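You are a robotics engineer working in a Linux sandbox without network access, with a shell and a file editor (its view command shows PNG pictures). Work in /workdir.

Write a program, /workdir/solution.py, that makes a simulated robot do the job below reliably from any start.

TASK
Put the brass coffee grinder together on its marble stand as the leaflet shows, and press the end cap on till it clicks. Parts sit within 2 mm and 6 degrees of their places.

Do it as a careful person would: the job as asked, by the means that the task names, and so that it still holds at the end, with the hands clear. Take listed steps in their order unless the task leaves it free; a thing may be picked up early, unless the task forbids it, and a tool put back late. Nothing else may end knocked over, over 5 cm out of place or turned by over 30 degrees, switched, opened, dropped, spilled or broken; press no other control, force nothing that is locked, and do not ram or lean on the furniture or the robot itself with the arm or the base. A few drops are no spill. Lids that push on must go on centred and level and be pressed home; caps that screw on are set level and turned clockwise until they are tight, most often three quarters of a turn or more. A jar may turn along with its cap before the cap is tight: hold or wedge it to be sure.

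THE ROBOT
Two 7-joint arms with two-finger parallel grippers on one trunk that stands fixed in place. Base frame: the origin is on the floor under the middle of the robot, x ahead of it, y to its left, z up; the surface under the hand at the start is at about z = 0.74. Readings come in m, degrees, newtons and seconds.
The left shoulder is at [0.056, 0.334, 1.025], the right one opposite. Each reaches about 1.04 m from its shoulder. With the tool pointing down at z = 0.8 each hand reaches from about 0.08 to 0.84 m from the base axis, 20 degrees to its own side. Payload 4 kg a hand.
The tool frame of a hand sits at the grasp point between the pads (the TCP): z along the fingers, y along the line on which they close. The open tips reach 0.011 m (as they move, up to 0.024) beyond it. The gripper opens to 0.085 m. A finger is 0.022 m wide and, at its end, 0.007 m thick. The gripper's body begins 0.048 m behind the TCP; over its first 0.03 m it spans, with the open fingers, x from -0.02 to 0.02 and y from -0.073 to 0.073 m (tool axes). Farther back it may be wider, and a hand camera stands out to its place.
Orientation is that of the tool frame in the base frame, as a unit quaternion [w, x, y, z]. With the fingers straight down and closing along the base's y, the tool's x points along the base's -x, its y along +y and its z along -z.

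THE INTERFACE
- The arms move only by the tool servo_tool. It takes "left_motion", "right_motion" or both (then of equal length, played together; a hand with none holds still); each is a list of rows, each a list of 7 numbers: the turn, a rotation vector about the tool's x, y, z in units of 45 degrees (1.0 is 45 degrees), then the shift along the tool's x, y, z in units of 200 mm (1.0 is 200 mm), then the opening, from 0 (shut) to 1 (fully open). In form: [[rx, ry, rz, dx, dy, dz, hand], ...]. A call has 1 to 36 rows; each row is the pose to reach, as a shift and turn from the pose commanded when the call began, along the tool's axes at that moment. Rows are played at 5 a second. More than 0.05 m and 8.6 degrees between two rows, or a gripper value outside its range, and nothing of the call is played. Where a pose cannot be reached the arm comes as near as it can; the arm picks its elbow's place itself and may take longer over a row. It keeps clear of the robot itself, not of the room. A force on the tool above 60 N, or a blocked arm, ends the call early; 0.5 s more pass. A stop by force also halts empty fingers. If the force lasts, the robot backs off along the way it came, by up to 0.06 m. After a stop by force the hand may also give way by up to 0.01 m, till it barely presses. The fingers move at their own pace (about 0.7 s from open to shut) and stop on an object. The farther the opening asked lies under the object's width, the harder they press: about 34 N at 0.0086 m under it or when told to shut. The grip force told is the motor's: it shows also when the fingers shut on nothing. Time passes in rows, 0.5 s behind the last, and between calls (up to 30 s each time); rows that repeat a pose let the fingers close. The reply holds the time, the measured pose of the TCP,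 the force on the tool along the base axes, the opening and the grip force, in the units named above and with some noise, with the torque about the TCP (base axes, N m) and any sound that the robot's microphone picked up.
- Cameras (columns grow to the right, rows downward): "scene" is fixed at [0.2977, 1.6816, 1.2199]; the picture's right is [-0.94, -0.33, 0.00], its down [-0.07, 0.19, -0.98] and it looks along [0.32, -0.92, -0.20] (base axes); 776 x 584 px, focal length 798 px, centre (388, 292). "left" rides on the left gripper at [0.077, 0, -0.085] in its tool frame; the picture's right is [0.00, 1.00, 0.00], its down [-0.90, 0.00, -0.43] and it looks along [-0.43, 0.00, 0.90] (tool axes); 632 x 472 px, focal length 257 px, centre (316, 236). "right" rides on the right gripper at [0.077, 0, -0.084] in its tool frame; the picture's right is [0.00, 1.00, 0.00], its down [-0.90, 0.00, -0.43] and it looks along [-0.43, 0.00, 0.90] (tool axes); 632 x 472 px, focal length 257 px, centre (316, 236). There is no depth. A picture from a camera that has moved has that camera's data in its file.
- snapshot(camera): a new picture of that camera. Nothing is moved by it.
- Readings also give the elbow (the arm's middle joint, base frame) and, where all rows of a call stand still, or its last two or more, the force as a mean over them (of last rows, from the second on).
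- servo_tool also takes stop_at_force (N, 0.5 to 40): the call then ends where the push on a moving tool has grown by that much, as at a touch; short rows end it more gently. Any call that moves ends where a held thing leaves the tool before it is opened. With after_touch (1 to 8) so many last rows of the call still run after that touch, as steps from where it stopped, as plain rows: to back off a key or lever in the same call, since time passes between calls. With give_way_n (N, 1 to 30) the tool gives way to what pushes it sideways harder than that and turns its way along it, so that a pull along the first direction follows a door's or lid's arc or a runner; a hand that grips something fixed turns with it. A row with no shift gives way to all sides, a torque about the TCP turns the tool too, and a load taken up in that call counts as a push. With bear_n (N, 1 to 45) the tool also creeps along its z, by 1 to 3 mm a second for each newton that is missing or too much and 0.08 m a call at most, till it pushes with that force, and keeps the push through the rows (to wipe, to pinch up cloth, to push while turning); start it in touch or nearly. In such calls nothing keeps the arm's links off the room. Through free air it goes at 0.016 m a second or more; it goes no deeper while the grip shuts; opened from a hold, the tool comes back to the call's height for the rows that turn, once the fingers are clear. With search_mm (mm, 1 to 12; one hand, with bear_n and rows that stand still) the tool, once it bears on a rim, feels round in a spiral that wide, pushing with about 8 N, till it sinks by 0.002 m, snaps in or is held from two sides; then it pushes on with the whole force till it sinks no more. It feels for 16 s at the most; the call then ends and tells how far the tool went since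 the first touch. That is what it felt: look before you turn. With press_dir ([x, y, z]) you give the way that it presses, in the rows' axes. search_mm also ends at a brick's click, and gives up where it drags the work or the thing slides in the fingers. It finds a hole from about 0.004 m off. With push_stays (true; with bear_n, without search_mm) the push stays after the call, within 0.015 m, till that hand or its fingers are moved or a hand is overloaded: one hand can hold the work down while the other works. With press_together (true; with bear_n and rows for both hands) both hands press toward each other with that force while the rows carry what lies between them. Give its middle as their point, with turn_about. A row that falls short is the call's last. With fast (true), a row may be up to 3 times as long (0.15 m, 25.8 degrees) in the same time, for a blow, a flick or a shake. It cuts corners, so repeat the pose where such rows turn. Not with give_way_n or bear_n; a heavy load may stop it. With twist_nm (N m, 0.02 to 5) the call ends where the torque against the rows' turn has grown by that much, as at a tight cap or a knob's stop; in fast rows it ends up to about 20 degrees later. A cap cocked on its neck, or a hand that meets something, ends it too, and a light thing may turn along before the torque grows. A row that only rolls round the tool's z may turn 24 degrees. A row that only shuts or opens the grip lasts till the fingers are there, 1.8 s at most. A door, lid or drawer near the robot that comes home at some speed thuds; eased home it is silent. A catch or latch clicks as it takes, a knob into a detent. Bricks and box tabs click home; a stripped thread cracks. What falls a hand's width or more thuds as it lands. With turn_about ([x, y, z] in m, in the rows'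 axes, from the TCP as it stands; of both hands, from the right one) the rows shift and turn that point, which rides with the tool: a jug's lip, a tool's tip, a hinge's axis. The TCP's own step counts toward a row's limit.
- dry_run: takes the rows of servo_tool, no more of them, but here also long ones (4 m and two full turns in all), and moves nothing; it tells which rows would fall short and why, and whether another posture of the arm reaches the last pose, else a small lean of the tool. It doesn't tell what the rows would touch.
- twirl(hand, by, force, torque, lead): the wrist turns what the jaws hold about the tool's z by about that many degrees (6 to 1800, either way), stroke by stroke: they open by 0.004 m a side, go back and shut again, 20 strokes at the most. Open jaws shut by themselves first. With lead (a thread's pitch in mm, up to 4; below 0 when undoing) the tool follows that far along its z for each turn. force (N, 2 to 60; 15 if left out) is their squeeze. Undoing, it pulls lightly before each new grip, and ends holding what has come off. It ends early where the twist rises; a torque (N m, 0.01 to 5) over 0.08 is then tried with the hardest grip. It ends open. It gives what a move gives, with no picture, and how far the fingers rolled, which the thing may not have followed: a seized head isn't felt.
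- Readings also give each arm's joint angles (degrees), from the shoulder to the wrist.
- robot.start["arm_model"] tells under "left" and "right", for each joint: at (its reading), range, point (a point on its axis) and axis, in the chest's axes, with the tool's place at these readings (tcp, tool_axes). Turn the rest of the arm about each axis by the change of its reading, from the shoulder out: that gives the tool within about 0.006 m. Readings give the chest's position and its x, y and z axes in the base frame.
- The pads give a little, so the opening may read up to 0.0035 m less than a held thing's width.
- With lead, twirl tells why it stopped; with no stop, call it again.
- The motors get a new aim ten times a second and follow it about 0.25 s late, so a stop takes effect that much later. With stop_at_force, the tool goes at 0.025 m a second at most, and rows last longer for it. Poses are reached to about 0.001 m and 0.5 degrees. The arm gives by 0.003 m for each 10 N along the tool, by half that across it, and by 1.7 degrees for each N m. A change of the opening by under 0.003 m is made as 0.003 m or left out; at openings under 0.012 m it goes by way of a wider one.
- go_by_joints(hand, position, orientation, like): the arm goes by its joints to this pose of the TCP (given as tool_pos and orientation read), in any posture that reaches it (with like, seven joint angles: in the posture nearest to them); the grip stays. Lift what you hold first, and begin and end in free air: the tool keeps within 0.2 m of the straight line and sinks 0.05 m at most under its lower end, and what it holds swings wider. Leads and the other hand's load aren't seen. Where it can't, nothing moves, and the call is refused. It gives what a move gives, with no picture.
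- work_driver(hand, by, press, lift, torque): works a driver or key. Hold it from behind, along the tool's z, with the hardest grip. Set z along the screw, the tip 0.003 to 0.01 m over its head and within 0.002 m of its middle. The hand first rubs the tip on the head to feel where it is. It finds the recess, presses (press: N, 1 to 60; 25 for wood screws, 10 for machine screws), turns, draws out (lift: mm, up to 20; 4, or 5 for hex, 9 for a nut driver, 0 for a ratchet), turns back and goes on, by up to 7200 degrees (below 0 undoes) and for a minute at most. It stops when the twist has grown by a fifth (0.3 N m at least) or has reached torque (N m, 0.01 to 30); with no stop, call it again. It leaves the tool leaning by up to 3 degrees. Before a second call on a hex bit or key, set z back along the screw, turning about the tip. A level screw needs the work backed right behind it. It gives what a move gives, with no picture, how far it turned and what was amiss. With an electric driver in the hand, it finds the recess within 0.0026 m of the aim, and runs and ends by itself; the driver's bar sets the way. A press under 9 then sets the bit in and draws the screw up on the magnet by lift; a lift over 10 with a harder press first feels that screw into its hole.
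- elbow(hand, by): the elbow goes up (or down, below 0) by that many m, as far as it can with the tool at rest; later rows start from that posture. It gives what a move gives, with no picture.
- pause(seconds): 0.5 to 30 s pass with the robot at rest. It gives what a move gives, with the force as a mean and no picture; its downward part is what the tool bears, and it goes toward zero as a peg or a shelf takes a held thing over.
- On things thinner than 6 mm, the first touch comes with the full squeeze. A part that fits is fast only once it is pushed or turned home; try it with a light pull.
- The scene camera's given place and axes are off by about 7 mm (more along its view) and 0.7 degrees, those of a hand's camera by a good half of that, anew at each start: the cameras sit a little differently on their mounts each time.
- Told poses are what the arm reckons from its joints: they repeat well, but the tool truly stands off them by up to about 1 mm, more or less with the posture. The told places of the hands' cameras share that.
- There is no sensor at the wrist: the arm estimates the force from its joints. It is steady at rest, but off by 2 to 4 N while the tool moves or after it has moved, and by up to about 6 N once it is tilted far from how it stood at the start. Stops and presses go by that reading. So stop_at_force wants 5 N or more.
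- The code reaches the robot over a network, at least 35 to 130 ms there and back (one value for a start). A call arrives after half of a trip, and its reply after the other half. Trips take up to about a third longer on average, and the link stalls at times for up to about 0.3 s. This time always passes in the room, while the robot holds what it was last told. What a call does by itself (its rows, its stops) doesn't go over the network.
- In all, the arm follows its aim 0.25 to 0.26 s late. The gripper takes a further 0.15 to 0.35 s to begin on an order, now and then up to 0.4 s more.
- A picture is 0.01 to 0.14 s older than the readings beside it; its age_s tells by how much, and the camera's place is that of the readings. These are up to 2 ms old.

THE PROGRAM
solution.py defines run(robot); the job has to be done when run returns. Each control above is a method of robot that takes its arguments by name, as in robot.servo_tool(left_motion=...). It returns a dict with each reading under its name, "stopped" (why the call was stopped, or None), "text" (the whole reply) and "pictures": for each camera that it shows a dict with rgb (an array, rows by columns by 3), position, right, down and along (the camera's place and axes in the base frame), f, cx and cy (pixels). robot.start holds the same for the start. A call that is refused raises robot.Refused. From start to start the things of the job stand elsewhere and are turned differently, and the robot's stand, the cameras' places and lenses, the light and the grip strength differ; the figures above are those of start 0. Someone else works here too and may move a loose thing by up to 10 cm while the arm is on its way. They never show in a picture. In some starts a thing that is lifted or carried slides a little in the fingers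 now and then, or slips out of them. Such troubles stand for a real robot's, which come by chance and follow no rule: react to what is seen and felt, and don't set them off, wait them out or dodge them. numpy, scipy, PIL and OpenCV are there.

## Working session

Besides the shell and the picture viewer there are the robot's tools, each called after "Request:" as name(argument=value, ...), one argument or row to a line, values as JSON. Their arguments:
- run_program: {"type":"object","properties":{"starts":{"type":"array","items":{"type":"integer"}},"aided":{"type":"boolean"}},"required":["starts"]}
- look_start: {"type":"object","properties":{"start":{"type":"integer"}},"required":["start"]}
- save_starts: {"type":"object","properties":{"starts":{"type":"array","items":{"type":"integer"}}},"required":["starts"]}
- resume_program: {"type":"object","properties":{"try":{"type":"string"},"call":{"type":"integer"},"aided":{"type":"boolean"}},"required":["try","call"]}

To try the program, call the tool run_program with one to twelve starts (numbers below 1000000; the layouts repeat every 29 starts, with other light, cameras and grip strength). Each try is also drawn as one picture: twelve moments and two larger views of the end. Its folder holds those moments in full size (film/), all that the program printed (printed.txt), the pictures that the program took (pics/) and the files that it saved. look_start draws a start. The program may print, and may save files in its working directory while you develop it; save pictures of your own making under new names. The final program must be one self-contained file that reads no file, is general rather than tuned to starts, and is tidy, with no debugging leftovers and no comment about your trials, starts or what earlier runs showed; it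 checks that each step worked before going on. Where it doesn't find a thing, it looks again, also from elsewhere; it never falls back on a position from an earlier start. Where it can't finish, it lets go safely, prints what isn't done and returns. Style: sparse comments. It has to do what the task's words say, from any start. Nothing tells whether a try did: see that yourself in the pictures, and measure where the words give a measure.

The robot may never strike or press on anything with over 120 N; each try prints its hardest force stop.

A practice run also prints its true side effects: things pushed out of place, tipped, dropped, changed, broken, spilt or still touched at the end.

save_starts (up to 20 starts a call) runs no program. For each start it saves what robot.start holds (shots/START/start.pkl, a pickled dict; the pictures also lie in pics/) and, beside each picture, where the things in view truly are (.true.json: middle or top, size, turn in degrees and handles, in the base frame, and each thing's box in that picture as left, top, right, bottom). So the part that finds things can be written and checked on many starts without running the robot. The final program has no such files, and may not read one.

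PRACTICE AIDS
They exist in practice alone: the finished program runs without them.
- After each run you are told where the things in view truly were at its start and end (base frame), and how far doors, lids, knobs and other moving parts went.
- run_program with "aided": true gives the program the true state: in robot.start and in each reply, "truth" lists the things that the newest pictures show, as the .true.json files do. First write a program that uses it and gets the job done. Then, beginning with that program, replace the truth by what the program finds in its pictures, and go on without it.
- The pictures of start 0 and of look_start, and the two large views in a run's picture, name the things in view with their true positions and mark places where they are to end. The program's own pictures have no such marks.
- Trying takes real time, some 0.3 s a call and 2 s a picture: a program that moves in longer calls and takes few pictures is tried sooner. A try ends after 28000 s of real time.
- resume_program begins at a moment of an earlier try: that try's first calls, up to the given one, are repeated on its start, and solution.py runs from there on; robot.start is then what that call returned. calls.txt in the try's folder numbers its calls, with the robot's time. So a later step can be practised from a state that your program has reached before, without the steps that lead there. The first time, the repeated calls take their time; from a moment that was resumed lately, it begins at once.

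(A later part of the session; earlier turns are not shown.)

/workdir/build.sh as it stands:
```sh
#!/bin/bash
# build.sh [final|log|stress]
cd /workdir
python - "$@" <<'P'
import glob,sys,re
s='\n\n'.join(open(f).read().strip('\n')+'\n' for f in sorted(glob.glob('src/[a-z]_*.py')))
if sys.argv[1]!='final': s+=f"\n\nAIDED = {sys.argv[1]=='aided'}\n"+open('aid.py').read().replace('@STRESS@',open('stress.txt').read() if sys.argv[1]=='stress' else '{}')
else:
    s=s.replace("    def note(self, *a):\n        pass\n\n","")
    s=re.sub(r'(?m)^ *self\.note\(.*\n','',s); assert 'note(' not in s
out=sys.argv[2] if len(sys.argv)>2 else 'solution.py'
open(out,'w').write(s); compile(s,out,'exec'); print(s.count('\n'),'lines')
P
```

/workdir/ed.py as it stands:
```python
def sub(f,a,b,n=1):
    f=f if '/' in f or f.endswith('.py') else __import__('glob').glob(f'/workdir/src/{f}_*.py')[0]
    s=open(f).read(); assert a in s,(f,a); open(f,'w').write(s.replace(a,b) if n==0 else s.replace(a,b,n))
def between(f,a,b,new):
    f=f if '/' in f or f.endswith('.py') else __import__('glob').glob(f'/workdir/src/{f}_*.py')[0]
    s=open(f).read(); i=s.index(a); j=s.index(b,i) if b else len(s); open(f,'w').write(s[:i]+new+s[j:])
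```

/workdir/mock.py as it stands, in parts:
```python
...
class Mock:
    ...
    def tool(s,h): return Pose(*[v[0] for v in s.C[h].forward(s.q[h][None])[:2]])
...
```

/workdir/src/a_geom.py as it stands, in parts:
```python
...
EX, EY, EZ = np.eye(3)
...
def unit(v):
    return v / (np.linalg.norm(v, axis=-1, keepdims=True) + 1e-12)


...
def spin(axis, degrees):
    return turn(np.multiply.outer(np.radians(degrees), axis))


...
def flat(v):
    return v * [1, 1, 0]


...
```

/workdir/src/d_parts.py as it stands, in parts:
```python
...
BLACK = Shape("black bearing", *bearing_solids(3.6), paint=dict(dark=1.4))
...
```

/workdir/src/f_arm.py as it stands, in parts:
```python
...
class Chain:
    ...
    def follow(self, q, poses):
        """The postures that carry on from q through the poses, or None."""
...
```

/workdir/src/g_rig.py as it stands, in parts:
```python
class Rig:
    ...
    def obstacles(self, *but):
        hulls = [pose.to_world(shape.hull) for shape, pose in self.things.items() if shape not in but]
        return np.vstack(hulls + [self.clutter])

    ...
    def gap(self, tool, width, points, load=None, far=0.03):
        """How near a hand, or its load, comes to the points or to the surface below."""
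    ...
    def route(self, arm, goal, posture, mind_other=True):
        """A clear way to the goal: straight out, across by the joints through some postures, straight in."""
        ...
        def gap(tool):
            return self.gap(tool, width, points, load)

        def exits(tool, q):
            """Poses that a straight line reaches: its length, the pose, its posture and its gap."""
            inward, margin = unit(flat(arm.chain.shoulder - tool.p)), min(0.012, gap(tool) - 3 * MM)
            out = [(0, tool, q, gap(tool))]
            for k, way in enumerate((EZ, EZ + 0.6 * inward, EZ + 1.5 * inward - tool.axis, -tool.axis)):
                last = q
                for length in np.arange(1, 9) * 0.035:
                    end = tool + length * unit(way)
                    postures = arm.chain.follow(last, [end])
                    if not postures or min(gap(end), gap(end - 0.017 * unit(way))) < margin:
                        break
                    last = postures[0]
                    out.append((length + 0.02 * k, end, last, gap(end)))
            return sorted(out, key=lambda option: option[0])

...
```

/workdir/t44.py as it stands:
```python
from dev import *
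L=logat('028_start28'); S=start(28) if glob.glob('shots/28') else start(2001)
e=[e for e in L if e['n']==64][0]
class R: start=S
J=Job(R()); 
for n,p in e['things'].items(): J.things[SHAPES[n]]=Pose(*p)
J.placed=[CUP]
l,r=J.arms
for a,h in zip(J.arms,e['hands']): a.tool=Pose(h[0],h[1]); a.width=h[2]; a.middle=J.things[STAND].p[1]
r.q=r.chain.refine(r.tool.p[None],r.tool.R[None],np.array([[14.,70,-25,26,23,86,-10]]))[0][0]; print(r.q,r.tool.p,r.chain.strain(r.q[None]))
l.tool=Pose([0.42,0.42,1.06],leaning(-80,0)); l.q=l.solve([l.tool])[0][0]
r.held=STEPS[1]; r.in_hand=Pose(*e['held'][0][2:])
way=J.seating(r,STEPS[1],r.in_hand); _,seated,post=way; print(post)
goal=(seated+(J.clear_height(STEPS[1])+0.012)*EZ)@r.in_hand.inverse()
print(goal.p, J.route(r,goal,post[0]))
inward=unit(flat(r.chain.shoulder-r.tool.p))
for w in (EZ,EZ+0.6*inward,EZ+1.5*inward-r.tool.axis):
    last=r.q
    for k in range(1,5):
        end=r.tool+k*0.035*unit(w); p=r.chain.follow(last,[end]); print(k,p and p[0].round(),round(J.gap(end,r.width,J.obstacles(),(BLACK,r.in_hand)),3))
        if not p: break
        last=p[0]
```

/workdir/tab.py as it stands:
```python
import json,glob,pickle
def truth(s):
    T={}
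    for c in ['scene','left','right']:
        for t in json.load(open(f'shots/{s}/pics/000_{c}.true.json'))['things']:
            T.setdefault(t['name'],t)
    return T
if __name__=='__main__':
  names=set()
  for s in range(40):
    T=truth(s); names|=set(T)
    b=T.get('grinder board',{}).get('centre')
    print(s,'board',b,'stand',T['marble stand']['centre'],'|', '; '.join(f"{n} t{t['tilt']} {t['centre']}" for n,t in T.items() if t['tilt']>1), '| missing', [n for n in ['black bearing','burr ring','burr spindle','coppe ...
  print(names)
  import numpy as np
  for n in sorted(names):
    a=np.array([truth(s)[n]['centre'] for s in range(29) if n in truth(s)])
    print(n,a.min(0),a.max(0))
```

```bash
cd /workdir && export OMP_NUM_THREADS=1 && time python mock.py 0 0 0 7 1 2>&1 | cut -c1-200; python - <<'P'
from ed import *
sub('g','''            out = [(0, tool, q, gap(tool))]
            for k, way in enumerate((EZ, EZ + 0.6 * inward, EZ + 1.5 * inward - tool.axis, -tool.axis)):
''','''            out, sideways = [(0, tool, q, gap(tool))], EZ + 1.2 * spin(EZ, [55, -55]) @ inward
            for k, way in enumerate((EZ, EZ + 0.6 * inward, EZ + 1.5 * inward - tool.axis, -tool.axis, *sideways)):
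''')
P
python t44.py | sed -n 3p;  time python mock.py 0 0 0 7 1 2>&1 | cut -c1-200
```

```text
0 OK   336s 183c cpu 14 near 0.19 Pl Pr drag-37 cup:l30 blac:r0 spin:l60 burr:l45 barr:l60 Pr Pl copp:l30 lid:l0 red :l0 cran:l0 end :r0 Pl
7 OK   377s 193c cpu 32 near 0.17 Pl Pr cup:l30 blac:r0 spin:l60 Pl burr:l45 barr:r45 copp:l30 lid:r0 red :l45 Pr cran:l*90 H30 end :r0
1 OK   323s 177c cpu 13 near 0.19 Pl Pr cup:l30 blac:r30 spin:r60 burr:l45 barr:l60 copp:l30 lid:r0 red :l30 cran:l15 end :r0 Pl
[0.63 0.07 0.87] None
0 OK   339s 184c cpu 16 near 0.19 Pl Pr drag-37 cup:l30 blac:r0 spin:l60 burr:l45 barr:l60 Pr Pl copp:l30 lid:l0 red :l0 cran:l0 end :r0 Pl
7 OK   375s 193c cpu 34 near 0.17 Pl Pr cup:l30 blac:r0 spin:l60 Pl burr:l45 barr:r45 copp:l30 lid:r0 red :l45 Pr cran:l*90 H30 end :r0
1 OK   324s 178c cpu 16 near 0.19 Pl Pr cup:l30 blac:r30 spin:r60 burr:l45 barr:l60 copp:l30 lid:r0 red :l30 cran:l15 end :r0 Pl
real	0m59.015s
user	0m57.871s
sys	0m0.173s

real	1m6.234s
user	1m5.657s
sys	0m0.080s
```

```bash
cd /workdir && export OMP_NUM_THREADS=1 && cat >> t44.py <<'P'
print('sideways')
for w in EZ+1.2*spin(EZ,[55,-55])@inward:
    last=r.q
    for k in range(1,9):
        end=r.tool+k*0.035*unit(w); p=r.chain.follow(last,[end]); print(k,end.p,p and p[0].round(),round(J.gap(end,r.width,J.obstacles(),(BLACK,r.in_hand)),3))
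        if not p: break
        last=p[0]
print('goal side'); inward=unit(flat(r.chain.shoulder-goal.p))
for w in (EZ,EZ+0.6*inward,EZ+1.5*inward-goal.axis):
    last=post[0]
    for k in range(0,7):
        end=goal+k*0.035*unit(w); p=r.chain.follow(last,[end]); print(k,end.p,p and p[0].round(),round(J.gap(end,r.width,J.obstacles(),(BLACK,r.in_hand)),3))
        if not p: break
        last=p[0]
print(J.gap(r.tool,r.width,J.obstacles(),(BLACK,r.in_hand)))
P
python t44.py | sed -n '/sideways/,$p'
```

```text
sideways
1 [ 0.72 -0.13  0.84] [ 10.  66. -25.  36.  23.  81. -10.] 0.01
2 [ 0.71 -0.16  0.86] [  8.  62. -25.  40.  22.  80.  -9.] 0.014
3 [ 0.7  -0.18  0.89] [  5.  59. -25.  44.  21.  80.  -7.] 0.03
4 [ 0.7  -0.21  0.91] [  2.  56. -25.  46.  21.  81.  -5.] 0.03
5 [ 0.69 -0.23  0.93] [ -0.  53. -25.  48.  20.  82.  -3.] 0.03
6 [ 0.68 -0.26  0.95] [ -3.  50. -25.  49.  19.  84.  -1.] 0.03
7 [ 0.67 -0.29  0.98] [ -5.  48. -25.  49.  18.  85.   2.] 0.03
8 [ 0.67 -0.31  1.  ] [ -8.  46. -25.  49.  18.  88.   4.] 0.03
1 [ 0.7  -0.09  0.84] [ 14.  66. -25.  36.  23.  81. -14.] 0.007
2 [ 0.68 -0.07  0.86] [ 15.  62. -25.  41.  22.  80. -16.] -0.006
3 [ 0.66 -0.06  0.89] [ 16.  59. -25.  44.  21.  80. -19.] -0.003
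4 [ 0.64 -0.04  0.91] [ 18.  56. -25.  47.  21.  81. -21.] 0.015
5 [ 0.62 -0.03  0.93] [ 20.  53. -25.  49.  20.  82. -23.] 0.03
6 [ 0.6  -0.01  0.95] [ 21.  50. -25.  50.  19.  83. -25.] 0.03
7 [0.57 0.01 0.98] [ 24.  48. -25.  50.  18.  85. -28.] 0.03
8 [0.55 0.02 1.  ] [ 26.  46. -25.  50.  18.  87. -30.] 0.03
goal side
0 [0.63 0.07 0.87] [ 30.  66. -25.  30.  23.  86. -87.] 0.026
1 [0.63 0.07 0.9 ] [ 31.  66. -25.  24.  23.  92. -86.] 0.03
2 [0.63 0.07 0.94] [ 33.  67. -25.  15.  23.  99. -84.] 0.03
3 [0.63 0.07 0.97] None 0.03
0 [0.63 0.07 0.87] [ 30.  66. -25.  30.  23.  86. -87.] 0.026
1 [0.61 0.06 0.9 ] [ 29.  62. -25.  36.  22.  85. -88.] 0.03
2 [0.6  0.05 0.93] [ 28.  57. -25.  40.  21.  86. -89.] 0.03
3 [0.58 0.04 0.96] [ 27.  53. -25.  43.  20.  87. -89.] 0.03
4 [0.57 0.03 0.99] [ 27.  49. -25.  45.  19.  88. -89.] 0.03
5 [0.55 0.02 1.02] [ 26.  46. -25.  47.  18.  90. -89.] 0.03
6 [0.54 0.01 1.05] [ 26.  42. -25.  47.  17.  93. -89.] 0.03
0 [0.63 0.07 0.87] [ 30.  66. -25.  30.  23.  86. -87.] 0.026
1 [0.61 0.06 0.9 ] [ 29.  61. -25.  37.  22.  84. -89.] 0.03
2 [0.59 0.05 0.92] [ 28.  56. -25.  43.  21.  84. -89.] 0.03
3 [0.57 0.04 0.95] [ 27.  51. -25.  47.  20.  84. -90.] 0.03
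4 [0.56 0.02 0.98] [ 26.  47. -25.  51.  18.  85. -90.] 0.03
5 [0.54 0.01 1.01] [ 25.  43. -25.  53.  17.  86. -90.] 0.03
6 [ 0.52 -0.    1.04] [ 24.  39. -25.  55.  16.  88. -90.] 0.03
0.00887054856946783
```

```bash
cd /workdir && export OMP_NUM_THREADS=1 && cat >> t44.py <<'P'
print('mid')
inward=unit(flat(r.chain.shoulder-r.tool.p)); w=unit(EZ+1.2*spin(EZ,55)@inward)
print([round(J.gap(r.tool+d*w,r.width,J.obstacles(),(BLACK,r.in_hand)),4) for d in np.arange(0,0.1,0.0087)])
for up in (0.035,0.06):
    t0,q0=r.tool,r.q
    r.tool=t0+up*EZ; r.q=r.chain.follow(q0,[r.tool])[0]; print(up,J.route(r,goal,post[0])); r.tool,r.q=t0,q0
P
python t44.py | sed -n '/^mid/,$p'
```

```text
mid
[np.float64(0.0089), np.float64(0.0155), np.float64(0.0167), np.float64(0.0133), np.float64(0.0099), np.float64(0.0065), np.float64(0.0054), np.float64(0.0084), np.float64(0.014), np.float64(0.0205), np.float64(0.0267), 0.03]
0.035 None
0.06 (<dev.Pose object at 0x7f0a104160f0>, [array([ 32.69,  66.66, -25.  ,  15.5 ,  23.39,  98.94, -84.2 ])])
```

```bash
cd /workdir && python - <<'P'
from ed import *
sub('g','''            out, sideways = [(0, tool, q, gap(tool))], EZ + 1.2 * spin(EZ, [55, -55]) @ inward
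            for k, way in enumerate((EZ, EZ + 0.6 * inward, EZ + 1.5 * inward - tool.axis, -tool.axis, *sideways)):
''','''            out = [(0, tool, q, gap(tool))]
            for k, way in enumerate((EZ, EZ + 0.6 * inward, EZ + 1.5 * inward - tool.axis, -tool.axis)):
''')
P
./build.sh log
```

```text
2169 lines
```

Request:
run_program(
  starts=[80,3027,3098,3097,3034,3023,3003,2058,2040,2024,3021,3096],
  aided=true,
)

```text
start 80: the simulator could not run this start; take another

start 3027: the simulator could not run this start; take another

start 3098: the simulator could not run this start; take another

start 3097: the program ran to its end; ended at 671 s after 489 calls; force stops 0; side effects: none; picture: runs/034_start3097/film.png
truly, at the start (base frame, m): marble stand middle [0.56, -0.018, 0.767], turned -69.0 degrees; grinder cup middle [0.529, 0.409, 0.777], turned 155.0 degrees; black bearing middle [0.741, -0.07, 0.76], turned 29.0 degrees; burr spindle middle [0.67, -0.085, 0.827], turned -90.0 degrees; burr ring middle [0.768, 0.259, 0.764], turned -173.0 degrees; grinder barrel middle [0.58, -0.135, 0.783], turned -90.0 degrees; copper bearing middle [0.689, 0.167, 0.76], turned 114.0 degrees; domed lid middle [0.57, -0.308, 0.762], turned -16.0 degrees; red collar middle [0.591, 0.157, 0.756], turned 139.0 degrees; grinder crank middle [0.49, 0.218, 0.754], turned 98.0 degrees; end cap middle [0.687, -0.275, 0.761], turned 125.0 degrees; grinder board middle [0.685, 0.075, 0.753], turned -90.0 degrees; turkish delight box middle [0.764, -0.41, 0.751], turned 6.0 degrees
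truly, at the end (base frame, m): marble stand middle [0.56, -0.018, 0.767], turned -69.0 degrees; grinder cup middle [0.56, -0.018, 0.789], turned 138.0 degrees; black bearing middle [0.56, -0.017, 0.816], turned -2.0 degrees; burr ring middle [0.56, -0.017, 0.832], turned 141.0 degrees; grinder barrel middle [0.561, -0.017, 0.869], turned 75.0 degrees; copper bearing middle [0.56, -0.016, 0.902], turned 104.0 degrees; domed lid middle [0.561, -0.016, 0.916], turned -45.0 degrees; red collar middle [0.561, -0.016, 0.931], turned 154.0 degrees; grinder crank middle [0.56, -0.049, 0.948], turned -90.0 degrees; end cap middle [0.561, -0.016, 0.958], turned 112.0 degrees
truly, parts that move: brown mailer left inner wall turns from 90 (shut) to 0 (open) degrees: 0 at the start, 0 to 0 on the way, 0 at the end; brown mailer left wall top turns from 90 (shut) to 0 (open) degrees: 0 at the start, 0 to 0 on the way, 0 at the end; brown mailer left lid wing turns from 90 (shut) to 0 (open) degrees: 0 at the start, 0 to 0 on the way, 0 at the end
Trying again: the barrel slipped out of the fingers
Trying again: the crank slipped out of the fingers
Trying again: the crank slipped out of the fingers
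placed 10 clicked True cpu 115

start 3034: the program ran to its end; ended at 534 s after 467 calls; force stops 0; side effects: none; picture: runs/034_start3034/film.png
truly, at the start (base frame, m): marble stand middle [0.572, -0.106, 0.767], turned 34.0 degrees; grinder cup middle [0.665, 0.26, 0.777], turned -17.0 degrees; black bearing middle [0.647, -0.435, 0.76], turned 69.0 degrees; burr spindle middle [0.67, -0.235, 0.827], turned -90.0 degrees; burr ring middle [0.741, 0.122, 0.764], turned 39.0 degrees; grinder barrel middle [0.495, -0.234, 0.771], turned -9.0 degrees; copper bearing middle [0.65, 0.034, 0.76], turned 26.0 degrees; domed lid middle [0.484, -0.391, 0.75], turned 179.0 degrees; red collar middle [0.567, 0.139, 0.756], turned 73.0 degrees; grinder crank middle [0.531, 0.271, 0.766], turned 151.0 degrees; end cap middle [0.741, -0.456, 0.761], turned 78.0 degrees; grinder board middle [0.685, -0.075, 0.753], turned -90.0 degrees
truly, at the end (base frame, m): marble stand middle [0.572, -0.106, 0.767], turned 34.0 degrees; grinder cup middle [0.573, -0.106, 0.789], turned -33.0 degrees; black bearing middle [0.572, -0.106, 0.816], turned 100.0 degrees; burr ring middle [0.573, -0.106, 0.832], turned 10.0 degrees; grinder barrel middle [0.573, -0.107, 0.869], turned -24.0 degrees; copper bearing middle [0.573, -0.107, 0.902], turned 41.0 degrees; domed lid middle [0.573, -0.108, 0.916], turned 149.0 degrees; red collar middle [0.573, -0.108, 0.931], turned 73.0 degrees; grinder crank middle [0.573, -0.141, 0.947], turned -90.0 degrees; end cap middle [0.573, -0.108, 0.958], turned 94.0 degrees
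truly, parts that move: brown mailer left inner wall turns from 90 (shut) to 0 (open) degrees: 0 at the start, 0 to 0 on the way, 0 at the end; brown mailer left lid wing turns from 90 (shut) to 0 (open) degrees: 0 at the start, 0 to 0 on the way, 0 at the end
placed 10 clicked True cpu 97

start 3023: the simulator could not run this start; take another

start 3003: the program ran to its end; ended at 604 s after 443 calls; force stops 0; side effects: none; picture: runs/034_start3003/film.png
truly, at the start (base frame, m): marble stand middle [0.623, 0.041, 0.767], turned 22.0 degrees; grinder cup middle [0.574, 0.318, 0.777], turned 14.0 degrees; black bearing middle [0.746, -0.263, 0.76], turned -67.0 degrees; burr spindle middle [0.67, -0.085, 0.827], turned -90.0 degrees; burr ring middle [0.764, 0.197, 0.764], turned -36.0 degrees; grinder barrel middle [0.483, -0.109, 0.771], turned 12.0 degrees; copper bearing middle [0.677, 0.313, 0.76], turned 97.0 degrees; domed lid middle [0.511, -0.184, 0.759], turned 105.0 degrees; red collar middle [0.559, 0.173, 0.756], turned -4.0 degrees; grinder crank middle [0.665, 0.405, 0.766], turned 18.0 degrees; end cap middle [0.675, -0.172, 0.761], turned -108.0 degrees; grinder board middle [0.685, 0.075, 0.753], turned -90.0 degrees
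truly, at the end (base frame, m): marble stand middle [0.623, 0.041, 0.767], turned 22.0 degrees; grinder cup middle [0.624, 0.04, 0.789], turned -1.0 degrees; black bearing middle [0.624, 0.04, 0.816], turned -173.0 degrees; burr ring middle [0.624, 0.041, 0.832], turned -65.0 degrees; grinder barrel middle [0.624, 0.041, 0.869], turned 12.0 degrees; copper bearing middle [0.625, 0.041, 0.902], turned 97.0 degrees; domed lid middle [0.625, 0.041, 0.916], turned -13.0 degrees; red collar middle [0.625, 0.041, 0.931], turned -4.0 degrees; grinder crank middle [0.625, 0.007, 0.948], turned -90.0 degrees; end cap middle [0.625, 0.04, 0.958], turned -122.0 degrees
truly, parts that move: brown mailer left inner wall turns from 90 (shut) to 0 (open) degrees: 0 at the start, 0 to 0 on the way, 0 at the end; brown mailer left wall top turns from 90 (shut) to 0 (open) degrees: 0 at the start, 0 to 0 on the way, 0 at the end; brown mailer left lid wing turns from 90 (shut) to 0 (open) degrees: 0 at the start, 0 to 0 on the way, 0 at the end
placed 10 clicked True cpu 96

start 2058: the simulator could not run this start; take another

start 2040: the program ran to its end; ended at 630 s after 492 calls; force stops 0; side effects: none; picture: runs/034_start2040/film.png
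truly, at the start (base frame, m): marble stand middle [0.535, 0.053, 0.767], turned -106.0 degrees; grinder cup middle [0.553, 0.2, 0.777], turned -132.0 degrees; black bearing middle [0.737, -0.069, 0.76], turned -169.0 degrees; burr spindle middle [0.67, -0.085, 0.827], turned -90.0 degrees; burr ring middle [0.763, 0.328, 0.764], turned -93.0 degrees; grinder barrel middle [0.575, -0.099, 0.783], turned 136.0 degrees; copper bearing middle [0.67, 0.203, 0.76], turned -74.0 degrees; domed lid middle [0.561, -0.315, 0.762], turned -56.0 degrees; red collar middle [0.707, 0.468, 0.756], turned 149.0 degrees; grinder crank middle [0.488, 0.349, 0.761], turned 32.0 degrees; end cap middle [0.741, -0.198, 0.761], turned 117.0 degrees; grinder board middle [0.685, 0.075, 0.753], turned -90.0 degrees
truly, at the end (base frame, m): marble stand middle [0.535, 0.053, 0.767], turned -106.0 degrees; grinder cup middle [0.535, 0.052, 0.789], turned -42.0 degrees; black bearing middle [0.536, 0.052, 0.816], turned 148.0 degrees; burr ring middle [0.535, 0.052, 0.832], turned -138.0 degrees; grinder barrel middle [0.535, 0.052, 0.869], turned 135.0 degrees; copper bearing middle [0.535, 0.052, 0.902], turned -75.0 degrees; domed lid middle [0.535, 0.051, 0.916], turned -26.0 degrees; red collar middle [0.536, 0.052, 0.931], turned 119.0 degrees; grinder crank middle [0.535, 0.019, 0.948], turned -91.0 degrees; end cap middle [0.535, 0.052, 0.958], turned 102.0 degrees
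truly, parts that move: brown mailer left inner wall turns from 90 (shut) to 0 (open) degrees: 0 at the start, 0 to 0 on the way, 0 at the end; brown mailer left wall top turns from 90 (shut) to 0 (open) degrees: 0 at the start, 0 to 0 on the way, 0 at the end
placed 10 clicked True cpu 97

start 2024: the program ran to its end; ended at 558 s after 461 calls; force stops 0; side effects: none; picture: runs/034_start2024/film.png
truly, at the start (base frame, m): marble stand middle [0.56, -0.018, 0.767], turned -69.0 degrees; grinder cup middle [0.529, 0.409, 0.777], turned 155.0 degrees; black bearing middle [0.741, -0.07, 0.76], turned 29.0 degrees; burr spindle middle [0.67, -0.085, 0.827], turned -90.0 degrees; burr ring middle [0.768, 0.259, 0.764], turned -173.0 degrees; grinder barrel middle [0.58, -0.135, 0.783], turned -90.0 degrees; copper bearing middle [0.689, 0.167, 0.76], turned 114.0 degrees; domed lid middle [0.57, -0.308, 0.762], turned -16.0 degrees; red collar middle [0.591, 0.157, 0.756], turned 139.0 degrees; grinder crank middle [0.49, 0.218, 0.754], turned 98.0 degrees; end cap middle [0.687, -0.275, 0.761], turned 125.0 degrees; grinder board middle [0.685, 0.075, 0.753], turned -90.0 degrees
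truly, at the end (base frame, m): marble stand middle [0.56, -0.018, 0.767], turned -69.0 degrees; grinder cup middle [0.561, -0.018, 0.789], turned 138.0 degrees; black bearing middle [0.561, -0.019, 0.816], turned -1.0 degrees; burr ring middle [0.561, -0.018, 0.832], turned 142.0 degrees; grinder barrel middle [0.561, -0.018, 0.869], turned -90.0 degrees; copper bearing middle [0.561, -0.018, 0.902], turned 101.0 degrees; domed lid middle [0.561, -0.019, 0.916], turned -45.0 degrees; red collar middle [0.562, -0.018, 0.931], turned 155.0 degrees; grinder crank middle [0.562, -0.051, 0.948], turned -90.0 degrees; end cap middle [0.562, -0.018, 0.958], turned 111.0 degrees
truly, parts that move: brown mailer left inner wall turns from 90 (shut) to 0 (open) degrees: 0 at the start, 0 to 0 on the way, 0 at the end; brown mailer left wall top turns from 90 (shut) to 0 (open) degrees: 0 at the start, 0 to 0 on the way, 0 at the end; brown mailer left lid wing turns from 90 (shut) to 0 (open) degrees: 0 at the start, 0 to 0 on the way, 0 at the end
placed 10 clicked True cpu 110

start 3021: the program ran to its end; ended at 629 s after 487 calls; force stops 0; side effects: none; picture: runs/034_start3021/film.png
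truly, at the start (base frame, m): marble stand middle [0.607, 0.047, 0.767], turned -102.0 degrees; grinder cup middle [0.531, 0.165, 0.765], turned -24.0 degrees; black bearing middle [0.727, -0.348, 0.76], turned 54.0 degrees; burr spindle middle [0.72, -0.135, 0.827], turned -90.0 degrees; burr ring middle [0.72, 0.195, 0.764], turned -38.0 degrees; grinder barrel middle [0.653, -0.079, 0.783], turned -6.0 degrees; copper bearing middle [0.796, 0.246, 0.76], turned -164.0 degrees; domed lid middle [0.632, -0.215, 0.762], turned 179.0 degrees; red collar middle [0.743, 0.431, 0.756], turned 32.0 degrees; grinder crank middle [0.779, 0.349, 0.766], turned 27.0 degrees; end cap middle [0.775, -0.251, 0.761], turned 156.0 degrees; grinder board middle [0.735, 0.025, 0.753], turned -90.0 degrees
truly, at the end (base frame, m): marble stand middle [0.607, 0.047, 0.767], turned -102.0 degrees; grinder cup middle [0.608, 0.046, 0.789], turned -24.0 degrees; black bearing middle [0.607, 0.047, 0.816], turned -34.0 degrees; burr ring middle [0.607, 0.048, 0.832], turned -51.0 degrees; grinder barrel middle [0.608, 0.047, 0.869], turned -5.0 degrees; copper bearing middle [0.608, 0.047, 0.902], turned 166.0 degrees; domed lid middle [0.608, 0.046, 0.916], turned 180.0 degrees; red collar middle [0.608, 0.046, 0.931], turned 9.0 degrees; grinder crank middle [0.608, 0.014, 0.948], turned -90.0 degrees; end cap middle [0.608, 0.047, 0.958], turned -159.0 degrees
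truly, parts that move: brown mailer left lid wing turns from 90 (shut) to 0 (open) degrees: 0 at the start, 0 to 0 on the way, 0 at the end
placed 10 clicked True cpu 92

start 3096: the simulator could not run this start; take another
```

```bash
cd /workdir && ls runs | tail -12; for d in runs/034_*; do echo $d $(ls $d | tr '\n' ' '); done; python summ.py '034_*'; df -h /workdir | tail -1; free -m | head -2; ./build.sh log /tmp/log.py; cmp /tmp/log.py solution.py && echo same
```

```text
034_start2024
034_start2040
034_start2058
034_start3003
034_start3021
034_start3023
034_start3027
034_start3034
034_start3096
034_start3097
034_start3098
034_start80
runs/034_start2024 calls.txt film film.png log.pkl notes.txt pics printed.txt solution.py
runs/034_start2040 calls.txt film film.png log.pkl notes.txt pics printed.txt solution.py
runs/034_start2058 notes.txt pics printed.txt solution.py
runs/034_start3003 calls.txt film film.png log.pkl notes.txt pics printed.txt solution.py
runs/034_start3021 calls.txt film film.png log.pkl notes.txt pics printed.txt solution.py
runs/034_start3023 notes.txt pics printed.txt solution.py
runs/034_start3027 notes.txt pics printed.txt solution.py
runs/034_start3034 calls.txt film film.png log.pkl notes.txt pics printed.txt solution.py
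runs/034_start3096 notes.txt pics printed.txt solution.py
runs/034_start3097 calls.txt film film.png log.pkl notes.txt pics printed.txt solution.py
runs/034_start3098 notes.txt pics printed.txt solution.py
runs/034_start80 notes.txt pics printed.txt solution.py
start2024 |cup L30 a2>1 |blac L45 a3>2 |spin L60 a3>8 P15/31.2N >-1 |burr L45 a2>1 |barr R60 a3>1 |copp L30 a4>2 |lid R0 a5>1 |red L30 a2>0 |cran L0 a3>-0 yaw-90 yaw-90 |end R0 a2>0 P6/16.7N >-1 yaw-90
start2040 |cup L30 L30 L30 a2>1 |blac L45 a2>3 |spin L60 a3>9 P14/N >-1 |burr L45 a3>1 |barr R60 a2>1 |copp L30 a4>2 |lid R0 a6>0 |red L30 a3>1 |cran L0 !ref a3>-0 yaw-91 yaw-91 |end R0 a2>0 P6/16.8N >-1 yaw-91
start2058 
start3003 |cup L30 a3>1 |blac R0 a3>2 |spin L60 a2>7 P11/19.3N >-0 |burr L45 a3>1 |barr R60 a2>1 |copp L30 a5>3 |lid R15 !ref a4>1 |red L30 a2>-0 |cran L0 a2>-0 yaw-90 yaw-90 |end R15 a3>0 P8/19.6N >-1 yaw-90
start3021 |cup L30 a2>0 |blac R0 a3>3 |spin L60 a2>8 P15/29.1N >-1 |burr L45 a3>1 |barr R60 a3>1 |copp L30 a4>2 |lid R15 a5>0 |red L30 a2>1 |cran L45 !ref a2>1 yaw-90 yaw-90 |end R15 a3>1 P8/19.8N >0 yaw-90
start3023 
start3027 
start3034 |cup L30 a2>1 |blac R30 a2>2 |spin R60 a3>10 P14/30.4N >-0 |burr L45 a2>1 |barr R60 a3>1 |copp L30 a4>4 P5/11.4N >1 |lid R0 a5>-1 |red L30 a2>2 |cran L30 a2>2 yaw-90 yaw-90 |end R0 a3>0 P4/11.7N >-1 yaw-90
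start3096 
start3097 |cup L30 a2>1 |blac L45 a2>2 |spin L60 a2>5 P6/16.7N >-1 |burr L45 a3>0 |barr R60 !slip R45 !ref a3>1 |copp L30 a4>2 |lid R0 a5>-0 |red L30 a3>-0 |cran L30 !slip L0 !slip L75 !ref a2>1 yaw-90 yaw-90 |end R0 a3>0 P10/23.5N >-4 yaw-90
start3098 
start80 
/dev/vda        252G   12G   71G  14% /
               total        used        free      shared  buff/cache   available
Mem:            3984         319        3736          13         107        3665
2169 lines
same
```

```bash
cd /workdir && for s in 80 3027 3098 3023 2058 3096; do echo "== $s"; ls -la runs/034_start$s runs/034_start$s/pics | cut -c1-110 | grep -v '^total\|^d\|^$'; cat runs/034_start$s/printed.txt runs/034_start$s/notes.txt | head; done; ls -la --time-style=full-iso runs/034_*/solution.py runs/034_*/calls.txt | cut -c30-140
```

```text
== 80
runs/034_start80:
-rw-r--r--   1 agent agent    947 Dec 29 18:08 notes.txt
-rw-r--r--   1 agent agent      0 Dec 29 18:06 printed.txt
-rw-r--r--   1 agent agent 111872 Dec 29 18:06 solution.py
runs/034_start80/pics:
-rw-r--r-- 1 agent agent    191 Jan  1  1970 000_left.json
-rw-r--r-- 1 agent agent 430437 Jan  1  1970 000_left.png
-rw-r--r-- 1 agent agent    195 Jan  1  1970 000_right.json
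-rw-r--r-- 1 agent agent 193419 Jan  1  1970 000_right.png
-rw-r--r-- 1 agent agent    196 Jan  1  1970 000_scene.json
-rw-r--r-- 1 agent agent 751959 Jan  1  1970 000_scene.png
-rw-r--r-- 1 agent agent    199 Jan  1  1970 003_left.json
-rw-r--r-- 1 agent agent 441472 Jan  1  1970 003_left.png
-rw-r--r-- 1 agent agent    200 Jan  1  1970 005_left.json
-rw-r--r-- 1 agent agent 437524 Jan  1  1970 005_left.png
-rw-r--r-- 1 agent agent    198 Jan  1  1970 007_left.json
-rw-r--r-- 1 agent agent 436133 Jan  1  1970 007_left.png
-rw-r--r-- 1 agent agent    198 Jan  1  1970 012_right.json
-rw-r--r-- 1 agent agent 213515 Jan  1  1970 012_right.png
-rw-r--r-- 1 agent agent    198 Jan  1  1970 014_right.json
-rw-r--r-- 1 agent agent 201553 Jan  1  1970 014_right.png
-rw-r--r-- 1 agent agent    200 Jan  1  1970 016_right.json
-rw-r--r-- 1 agent agent 198568 Jan  1  1970 016_right.png
-rw-r--r-- 1 agent agent    200 Jan  1  1970 019_right.json
-rw-r--r-- 1 agent agent 199926 Jan  1  1970 019_right.png
[6 17s] park left
[15 38s] park right
[16 42s] search marble stand [(0.6, [498, 127, 764]), (0.18, [465, 266, 755]), (0.19, [515, 109, 755]), (0.15, [467, 440, 755]), (0.14, [482, 272, 755]), (0.15, [472, 441, 755]), (0.14, [457, 443, 755]), (0.08, [404, 398, 755]), (0.11, [496, 486, 755]), (0.11, [873, 270, 769]), (0.13, [355, 285, 755]), (0.09, [467, 361, 755]), (0.04, [875, 340, 767])]
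[16 42s] search cup [(0.79, [558, 444, 777]), (0.23, [524, -84, 777]), (0.15, [667, 410, 777])]
[16 42s] search barrel [(0.42, [523, -85, 783]), (0.15, [669, 414, 783])]
[16 42s] search black bearing [(0.32, [687, 270, 760]), (0.16, [578, 472, 775]), (0.13, [553, 402, 775]), (0.1, [543, 45, 760]), (0.13, [672, 475, 760]), (0.1, [708, 207, 760]), (0.18, [719, 389, 775]), (0.09, [544, 205, 760]), (0.11, [726, 147, 775]), (0.11, [819, 466, 760]), (0.17, [676, 393, 775])]
[16 42s] search copper bearing [(0.73, [739, 175, 760]), (0.14, [450, 334, 748])]
== 3027
runs/034_start3027:
-rw-r--r--   1 agent agent    631 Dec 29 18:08 notes.txt
-rw-r--r--   1 agent agent      0 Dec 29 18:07 printed.txt
-rw-r--r--   1 agent agent 111872 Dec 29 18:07 solution.py
runs/034_start3027/pics:
-rw-r--r-- 1 agent agent    196 Jan  1  1970 000_left.json
-rw-r--r-- 1 agent agent 478656 Jan  1  1970 000_left.png
-rw-r--r-- 1 agent agent    195 Jan  1  1970 000_right.json
-rw-r--r-- 1 agent agent 452141 Jan  1  1970 000_right.png
-rw-r--r-- 1 agent agent    198 Jan  1  1970 000_scene.json
-rw-r--r-- 1 agent agent 765253 Jan  1  1970 000_scene.png
-rw-r--r-- 1 agent agent    198 Jan  1  1970 002_left.json
-rw-r--r-- 1 agent agent 484762 Jan  1  1970 002_left.png
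-rw-r--r-- 1 agent agent    198 Jan  1  1970 005_left.json
-rw-r--r-- 1 agent agent 476078 Jan  1  1970 005_left.png
-rw-r--r-- 1 agent agent    199 Jan  1  1970 007_left.json
-rw-r--r-- 1 agent agent 481579 Jan  1  1970 007_left.png
-rw-r--r-- 1 agent agent    198 Jan  1  1970 012_right.json
-rw-r--r-- 1 agent agent 438575 Jan  1  1970 012_right.png
-rw-r--r-- 1 agent agent    198 Jan  1  1970 014_right.json
-rw-r--r-- 1 agent agent 447785 Jan  1  1970 014_right.png
-rw-r--r-- 1 agent agent    195 Jan  1  1970 016_right.json
-rw-r--r-- 1 agent agent 448408 Jan  1  1970 016_right.png
-rw-r--r-- 1 agent agent    198 Jan  1  1970 019_right.json
-rw-r--r-- 1 agent agent 444401 Jan  1  1970 019_right.png
[6 9s] park left
[15 31s] park right
[16 35s] search marble stand [(0.88, [511, 86, 766]), (0.16, [785, -508, 755]), (0.12, [647, 325, 767])]
[16 35s] search cup [(1.18, [484, 223, 765])]
[16 35s] search barrel [(0.86, [523, -107, 783]), (0.43, [572, -285, 783]), (0.56, [878, -431, 764])]
[16 35s] search black bearing [(0.88, [720, -317, 760]), (0.42, [646, 297, 760]), (0.29, [736, -506, 763])]
[16 35s] search copper bearing [(0.85, [693, 204, 760]), (0.24, [872, -433, 748])]
[16 35s] search burr ring [(0.49, [753, -508, 752]), (0.83, [645, 314, 764]), (0.16, [383, 442, 752])]
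[16 35s] search lid [(0.99, [571, -286, 763])]
== 3098
runs/034_start3098:
-rw-r--r--   1 agent agent    529 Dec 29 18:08 notes.txt
-rw-r--r--   1 agent agent      0 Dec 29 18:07 printed.txt
-rw-r--r--   1 agent agent 111872 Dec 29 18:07 solution.py
runs/034_start3098/pics:
-rw-r--r-- 1 agent agent    196 Jan  1  1970 000_left.json
-rw-r--r-- 1 agent agent 426951 Jan  1  1970 000_left.png
-rw-r--r-- 1 agent agent    197 Jan  1  1970 000_right.json
-rw-r--r-- 1 agent agent 396847 Jan  1  1970 000_right.png
-rw-r--r-- 1 agent agent    198 Jan  1  1970 000_scene.json
-rw-r--r-- 1 agent agent 826450 Jan  1  1970 000_scene.png
-rw-r--r-- 1 agent agent    198 Jan  1  1970 002_left.json
-rw-r--r-- 1 agent agent 426009 Jan  1  1970 002_left.png
-rw-r--r-- 1 agent agent    199 Jan  1  1970 004_left.json
-rw-r--r-- 1 agent agent 419668 Jan  1  1970 004_left.png
-rw-r--r-- 1 agent agent    198 Jan  1  1970 007_left.json
-rw-r--r-- 1 agent agent 410449 Jan  1  1970 007_left.png
-rw-r--r-- 1 agent agent    197 Jan  1  1970 011_right.json
-rw-r--r-- 1 agent agent 399008 Jan  1  1970 011_right.png
-rw-r--r-- 1 agent agent    197 Jan  1  1970 013_right.json
-rw-r--r-- 1 agent agent 407146 Jan  1  1970 013_right.png
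-rw-r--r-- 1 agent agent    195 Jan  1  1970 015_right.json
-rw-r--r-- 1 agent agent 408245 Jan  1  1970 015_right.png
-rw-r--r-- 1 agent agent    199 Jan  1  1970 018_right.json
-rw-r--r-- 1 agent agent 409360 Jan  1  1970 018_right.png
[6 7s] park left
[15 28s] park right
[16 32s] search marble stand [(0.91, [541, 49, 764]), (0.15, [840, -562, 755])]
[16 32s] search cup [(0.71, [514, -270, 763]), (1.22, [693, 377, 777])]
[16 32s] search barrel [(1.07, [508, -270, 763])]
[16 32s] search black bearing [(0.88, [775, -234, 760]), (0.44, [747, 107, 760])]
[16 32s] search copper bearing [(0.98, [804, 265, 760])]
[16 32s] search burr ring [(0.82, [749, 102, 764]), (0.45, [832, -559, 752]), (0.16, [648, -601, 752])]
[16 32s] search lid [(1.12, [669, -200, 762])]
== 3023
runs/034_start3023:
-rw-r--r--   1 agent agent    478 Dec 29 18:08 notes.txt
-rw-r--r--   1 agent agent      0 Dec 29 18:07 printed.txt
-rw-r--r--   1 agent agent 111872 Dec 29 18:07 solution.py
runs/034_start3023/pics:
-rw-r--r-- 1 agent agent    197 Jan  1  1970 000_left.json
-rw-r--r-- 1 agent agent 459250 Jan  1  1970 000_left.png
-rw-r--r-- 1 agent agent    193 Jan  1  1970 000_right.json
-rw-r--r-- 1 agent agent 368227 Jan  1  1970 000_right.png
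-rw-r--r-- 1 agent agent    199 Jan  1  1970 000_scene.json
-rw-r--r-- 1 agent agent 744604 Jan  1  1970 000_scene.png
-rw-r--r-- 1 agent agent    197 Jan  1  1970 003_left.json
-rw-r--r-- 1 agent agent 461169 Jan  1  1970 003_left.png
-rw-r--r-- 1 agent agent    196 Jan  1  1970 005_left.json
-rw-r--r-- 1 agent agent 455321 Jan  1  1970 005_left.png
-rw-r--r-- 1 agent agent    198 Jan  1  1970 007_left.json
-rw-r--r-- 1 agent agent 455074 Jan  1  1970 007_left.png
-rw-r--r-- 1 agent agent    200 Jan  1  1970 011_right.json
-rw-r--r-- 1 agent agent 357214 Jan  1  1970 011_right.png
-rw-r--r-- 1 agent agent    200 Jan  1  1970 014_right.json
-rw-r--r-- 1 agent agent 365545 Jan  1  1970 014_right.png
-rw-r--r-- 1 agent agent    197 Jan  1  1970 016_right.json
-rw-r--r-- 1 agent agent 367691 Jan  1  1970 016_right.png
-rw-r--r-- 1 agent agent    197 Jan  1  1970 018_right.json
-rw-r--r-- 1 agent agent 364510 Jan  1  1970 018_right.png
[6 18s] park left
[15 30s] park right
[16 34s] search marble stand [(0.88, [535, 78, 767]), (0.27, [534, 61, 767])]
[16 34s] search cup [(0.75, [472, -95, 763]), (0.48, [886, -432, 765]), (0.41, [495, -278, 765]), (0.98, [622, 338, 777])]
[16 34s] search barrel [(1.06, [477, -95, 763])]
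[16 34s] search black bearing [(0.92, [740, -177, 760]), (0.36, [757, 322, 775]), (0.36, [627, 266, 760])]
[16 34s] search copper bearing [(0.92, [697, 251, 760]), (0.22, [861, -428, 748])]
== 2058
runs/034_start2058:
-rw-r--r--   1 agent agent     38 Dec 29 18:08 notes.txt
-rw-r--r--   1 agent agent      0 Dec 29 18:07 printed.txt
-rw-r--r--   1 agent agent 111872 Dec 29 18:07 solution.py
runs/034_start2058/pics:
-rw-r--r-- 1 agent agent    196 Jan  1  1970 000_left.json
-rw-r--r-- 1 agent agent 442621 Jan  1  1970 000_left.png
-rw-r--r-- 1 agent agent    195 Jan  1  1970 000_right.json
-rw-r--r-- 1 agent agent 453180 Jan  1  1970 000_right.png
-rw-r--r-- 1 agent agent    196 Jan  1  1970 000_scene.json
-rw-r--r-- 1 agent agent 730300 Jan  1  1970 000_scene.png
-rw-r--r-- 1 agent agent    199 Jan  1  1970 003_left.json
-rw-r--r-- 1 agent agent 444564 Jan  1  1970 003_left.png
-rw-r--r-- 1 agent agent    198 Jan  1  1970 005_left.json
-rw-r--r-- 1 agent agent 436760 Jan  1  1970 005_left.png
-rw-r--r-- 1 agent agent    199 Jan  1  1970 007_left.json
-rw-r--r-- 1 agent agent 437284 Jan  1  1970 007_left.png
-rw-r--r-- 1 agent agent    197 Jan  1  1970 012_right.json
-rw-r--r-- 1 agent agent 451318 Jan  1  1970 012_right.png
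-rw-r--r-- 1 agent agent    197 Jan  1  1970 014_right.json
-rw-r--r-- 1 agent agent 458289 Jan  1  1970 014_right.png
-rw-r--r-- 1 agent agent    198 Jan  1  1970 016_right.json
-rw-r--r-- 1 agent agent 458233 Jan  1  1970 016_right.png
-rw-r--r-- 1 agent agent    198 Jan  1  1970 019_right.json
-rw-r--r-- 1 agent agent 459285 Jan  1  1970 019_right.png
[6 18s] park left
[15 40s] park right
== 3096
runs/034_start3096:
-rw-r--r--   1 agent agent    401 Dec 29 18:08 notes.txt
-rw-r--r--   1 agent agent      0 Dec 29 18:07 printed.txt
-rw-r--r--   1 agent agent 111872 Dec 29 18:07 solution.py
runs/034_start3096/pics:
-rw-r--r-- 1 agent agent    193 Jan  1  1970 000_left.json
-rw-r--r-- 1 agent agent 465729 Jan  1  1970 000_left.png
-rw-r--r-- 1 agent agent    194 Jan  1  1970 000_right.json
-rw-r--r-- 1 agent agent 425520 Jan  1  1970 000_right.png
-rw-r--r-- 1 agent agent    197 Jan  1  1970 000_scene.json
-rw-r--r-- 1 agent agent 750391 Jan  1  1970 000_scene.png
-rw-r--r-- 1 agent agent    199 Jan  1  1970 003_left.json
-rw-r--r-- 1 agent agent 448628 Jan  1  1970 003_left.png
-rw-r--r-- 1 agent agent    200 Jan  1  1970 005_left.json
-rw-r--r-- 1 agent agent 446035 Jan  1  1970 005_left.png
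-rw-r--r-- 1 agent agent    200 Jan  1  1970 007_left.json
-rw-r--r-- 1 agent agent 438674 Jan  1  1970 007_left.png
-rw-r--r-- 1 agent agent    196 Jan  1  1970 012_right.json
-rw-r--r-- 1 agent agent 426003 Jan  1  1970 012_right.png
-rw-r--r-- 1 agent agent    197 Jan  1  1970 014_right.json
-rw-r--r-- 1 agent agent 431374 Jan  1  1970 014_right.png
-rw-r--r-- 1 agent agent    199 Jan  1  1970 016_right.json
-rw-r--r-- 1 agent agent 433539 Jan  1  1970 016_right.png
-rw-r--r-- 1 agent agent    199 Jan  1  1970 019_right.json
-rw-r--r-- 1 agent agent 435188 Jan  1  1970 019_right.png
[6 17s] park left
[15 38s] park right
[16 42s] search marble stand [(0.9, [499, 129, 765]), (0.14, [795, -523, 755])]
[16 42s] search cup [(1.23, [558, 445, 777])]
[16 42s] search barrel [(0.59, [881, -431, 764]), (1.02, [524, -83, 783])]
[16 42s] search black bearing [(0.89, [729, -277, 760]), (0.4, [681, 274, 760]), (0.21, [543, 75, 775])]
[16 42s] search copper bearing [(0.98, [739, 177, 760])]
24 1970-01-01 00:00:00.000000000 +0000 runs/034_start2024/calls.txt
72 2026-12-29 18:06:36.063034383 +0000 runs/034_start2024/solution.py
89 1970-01-01 00:00:00.000000000 +0000 runs/034_start2040/calls.txt
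72 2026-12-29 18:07:33.941218381 +0000 runs/034_start2040/solution.py
72 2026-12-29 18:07:28.920842520 +0000 runs/034_start2058/solution.py
69 1970-01-01 00:00:00.000000000 +0000 runs/034_start3003/calls.txt
72 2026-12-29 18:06:35.413296888 +0000 runs/034_start3003/solution.py
85 1970-01-01 00:00:00.000000000 +0000 runs/034_start3021/calls.txt
72 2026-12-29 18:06:35.051756390 +0000 runs/034_start3021/solution.py
72 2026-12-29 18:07:01.753330148 +0000 runs/034_start3023/solution.py
72 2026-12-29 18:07:02.732397288 +0000 runs/034_start3027/solution.py
51 1970-01-01 00:00:00.000000000 +0000 runs/034_start3034/calls.txt
72 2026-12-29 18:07:32.409186275 +0000 runs/034_start3034/solution.py
72 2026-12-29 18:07:03.172481143 +0000 runs/034_start3096/solution.py
58 1970-01-01 00:00:00.000000000 +0000 runs/034_start3097/calls.txt
72 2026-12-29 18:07:32.606841786 +0000 runs/034_start3097/solution.py
72 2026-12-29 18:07:07.243058645 +0000 runs/034_start3098/solution.py
72 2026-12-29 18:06:36.126495868 +0000 runs/034_start80/solution.py
```

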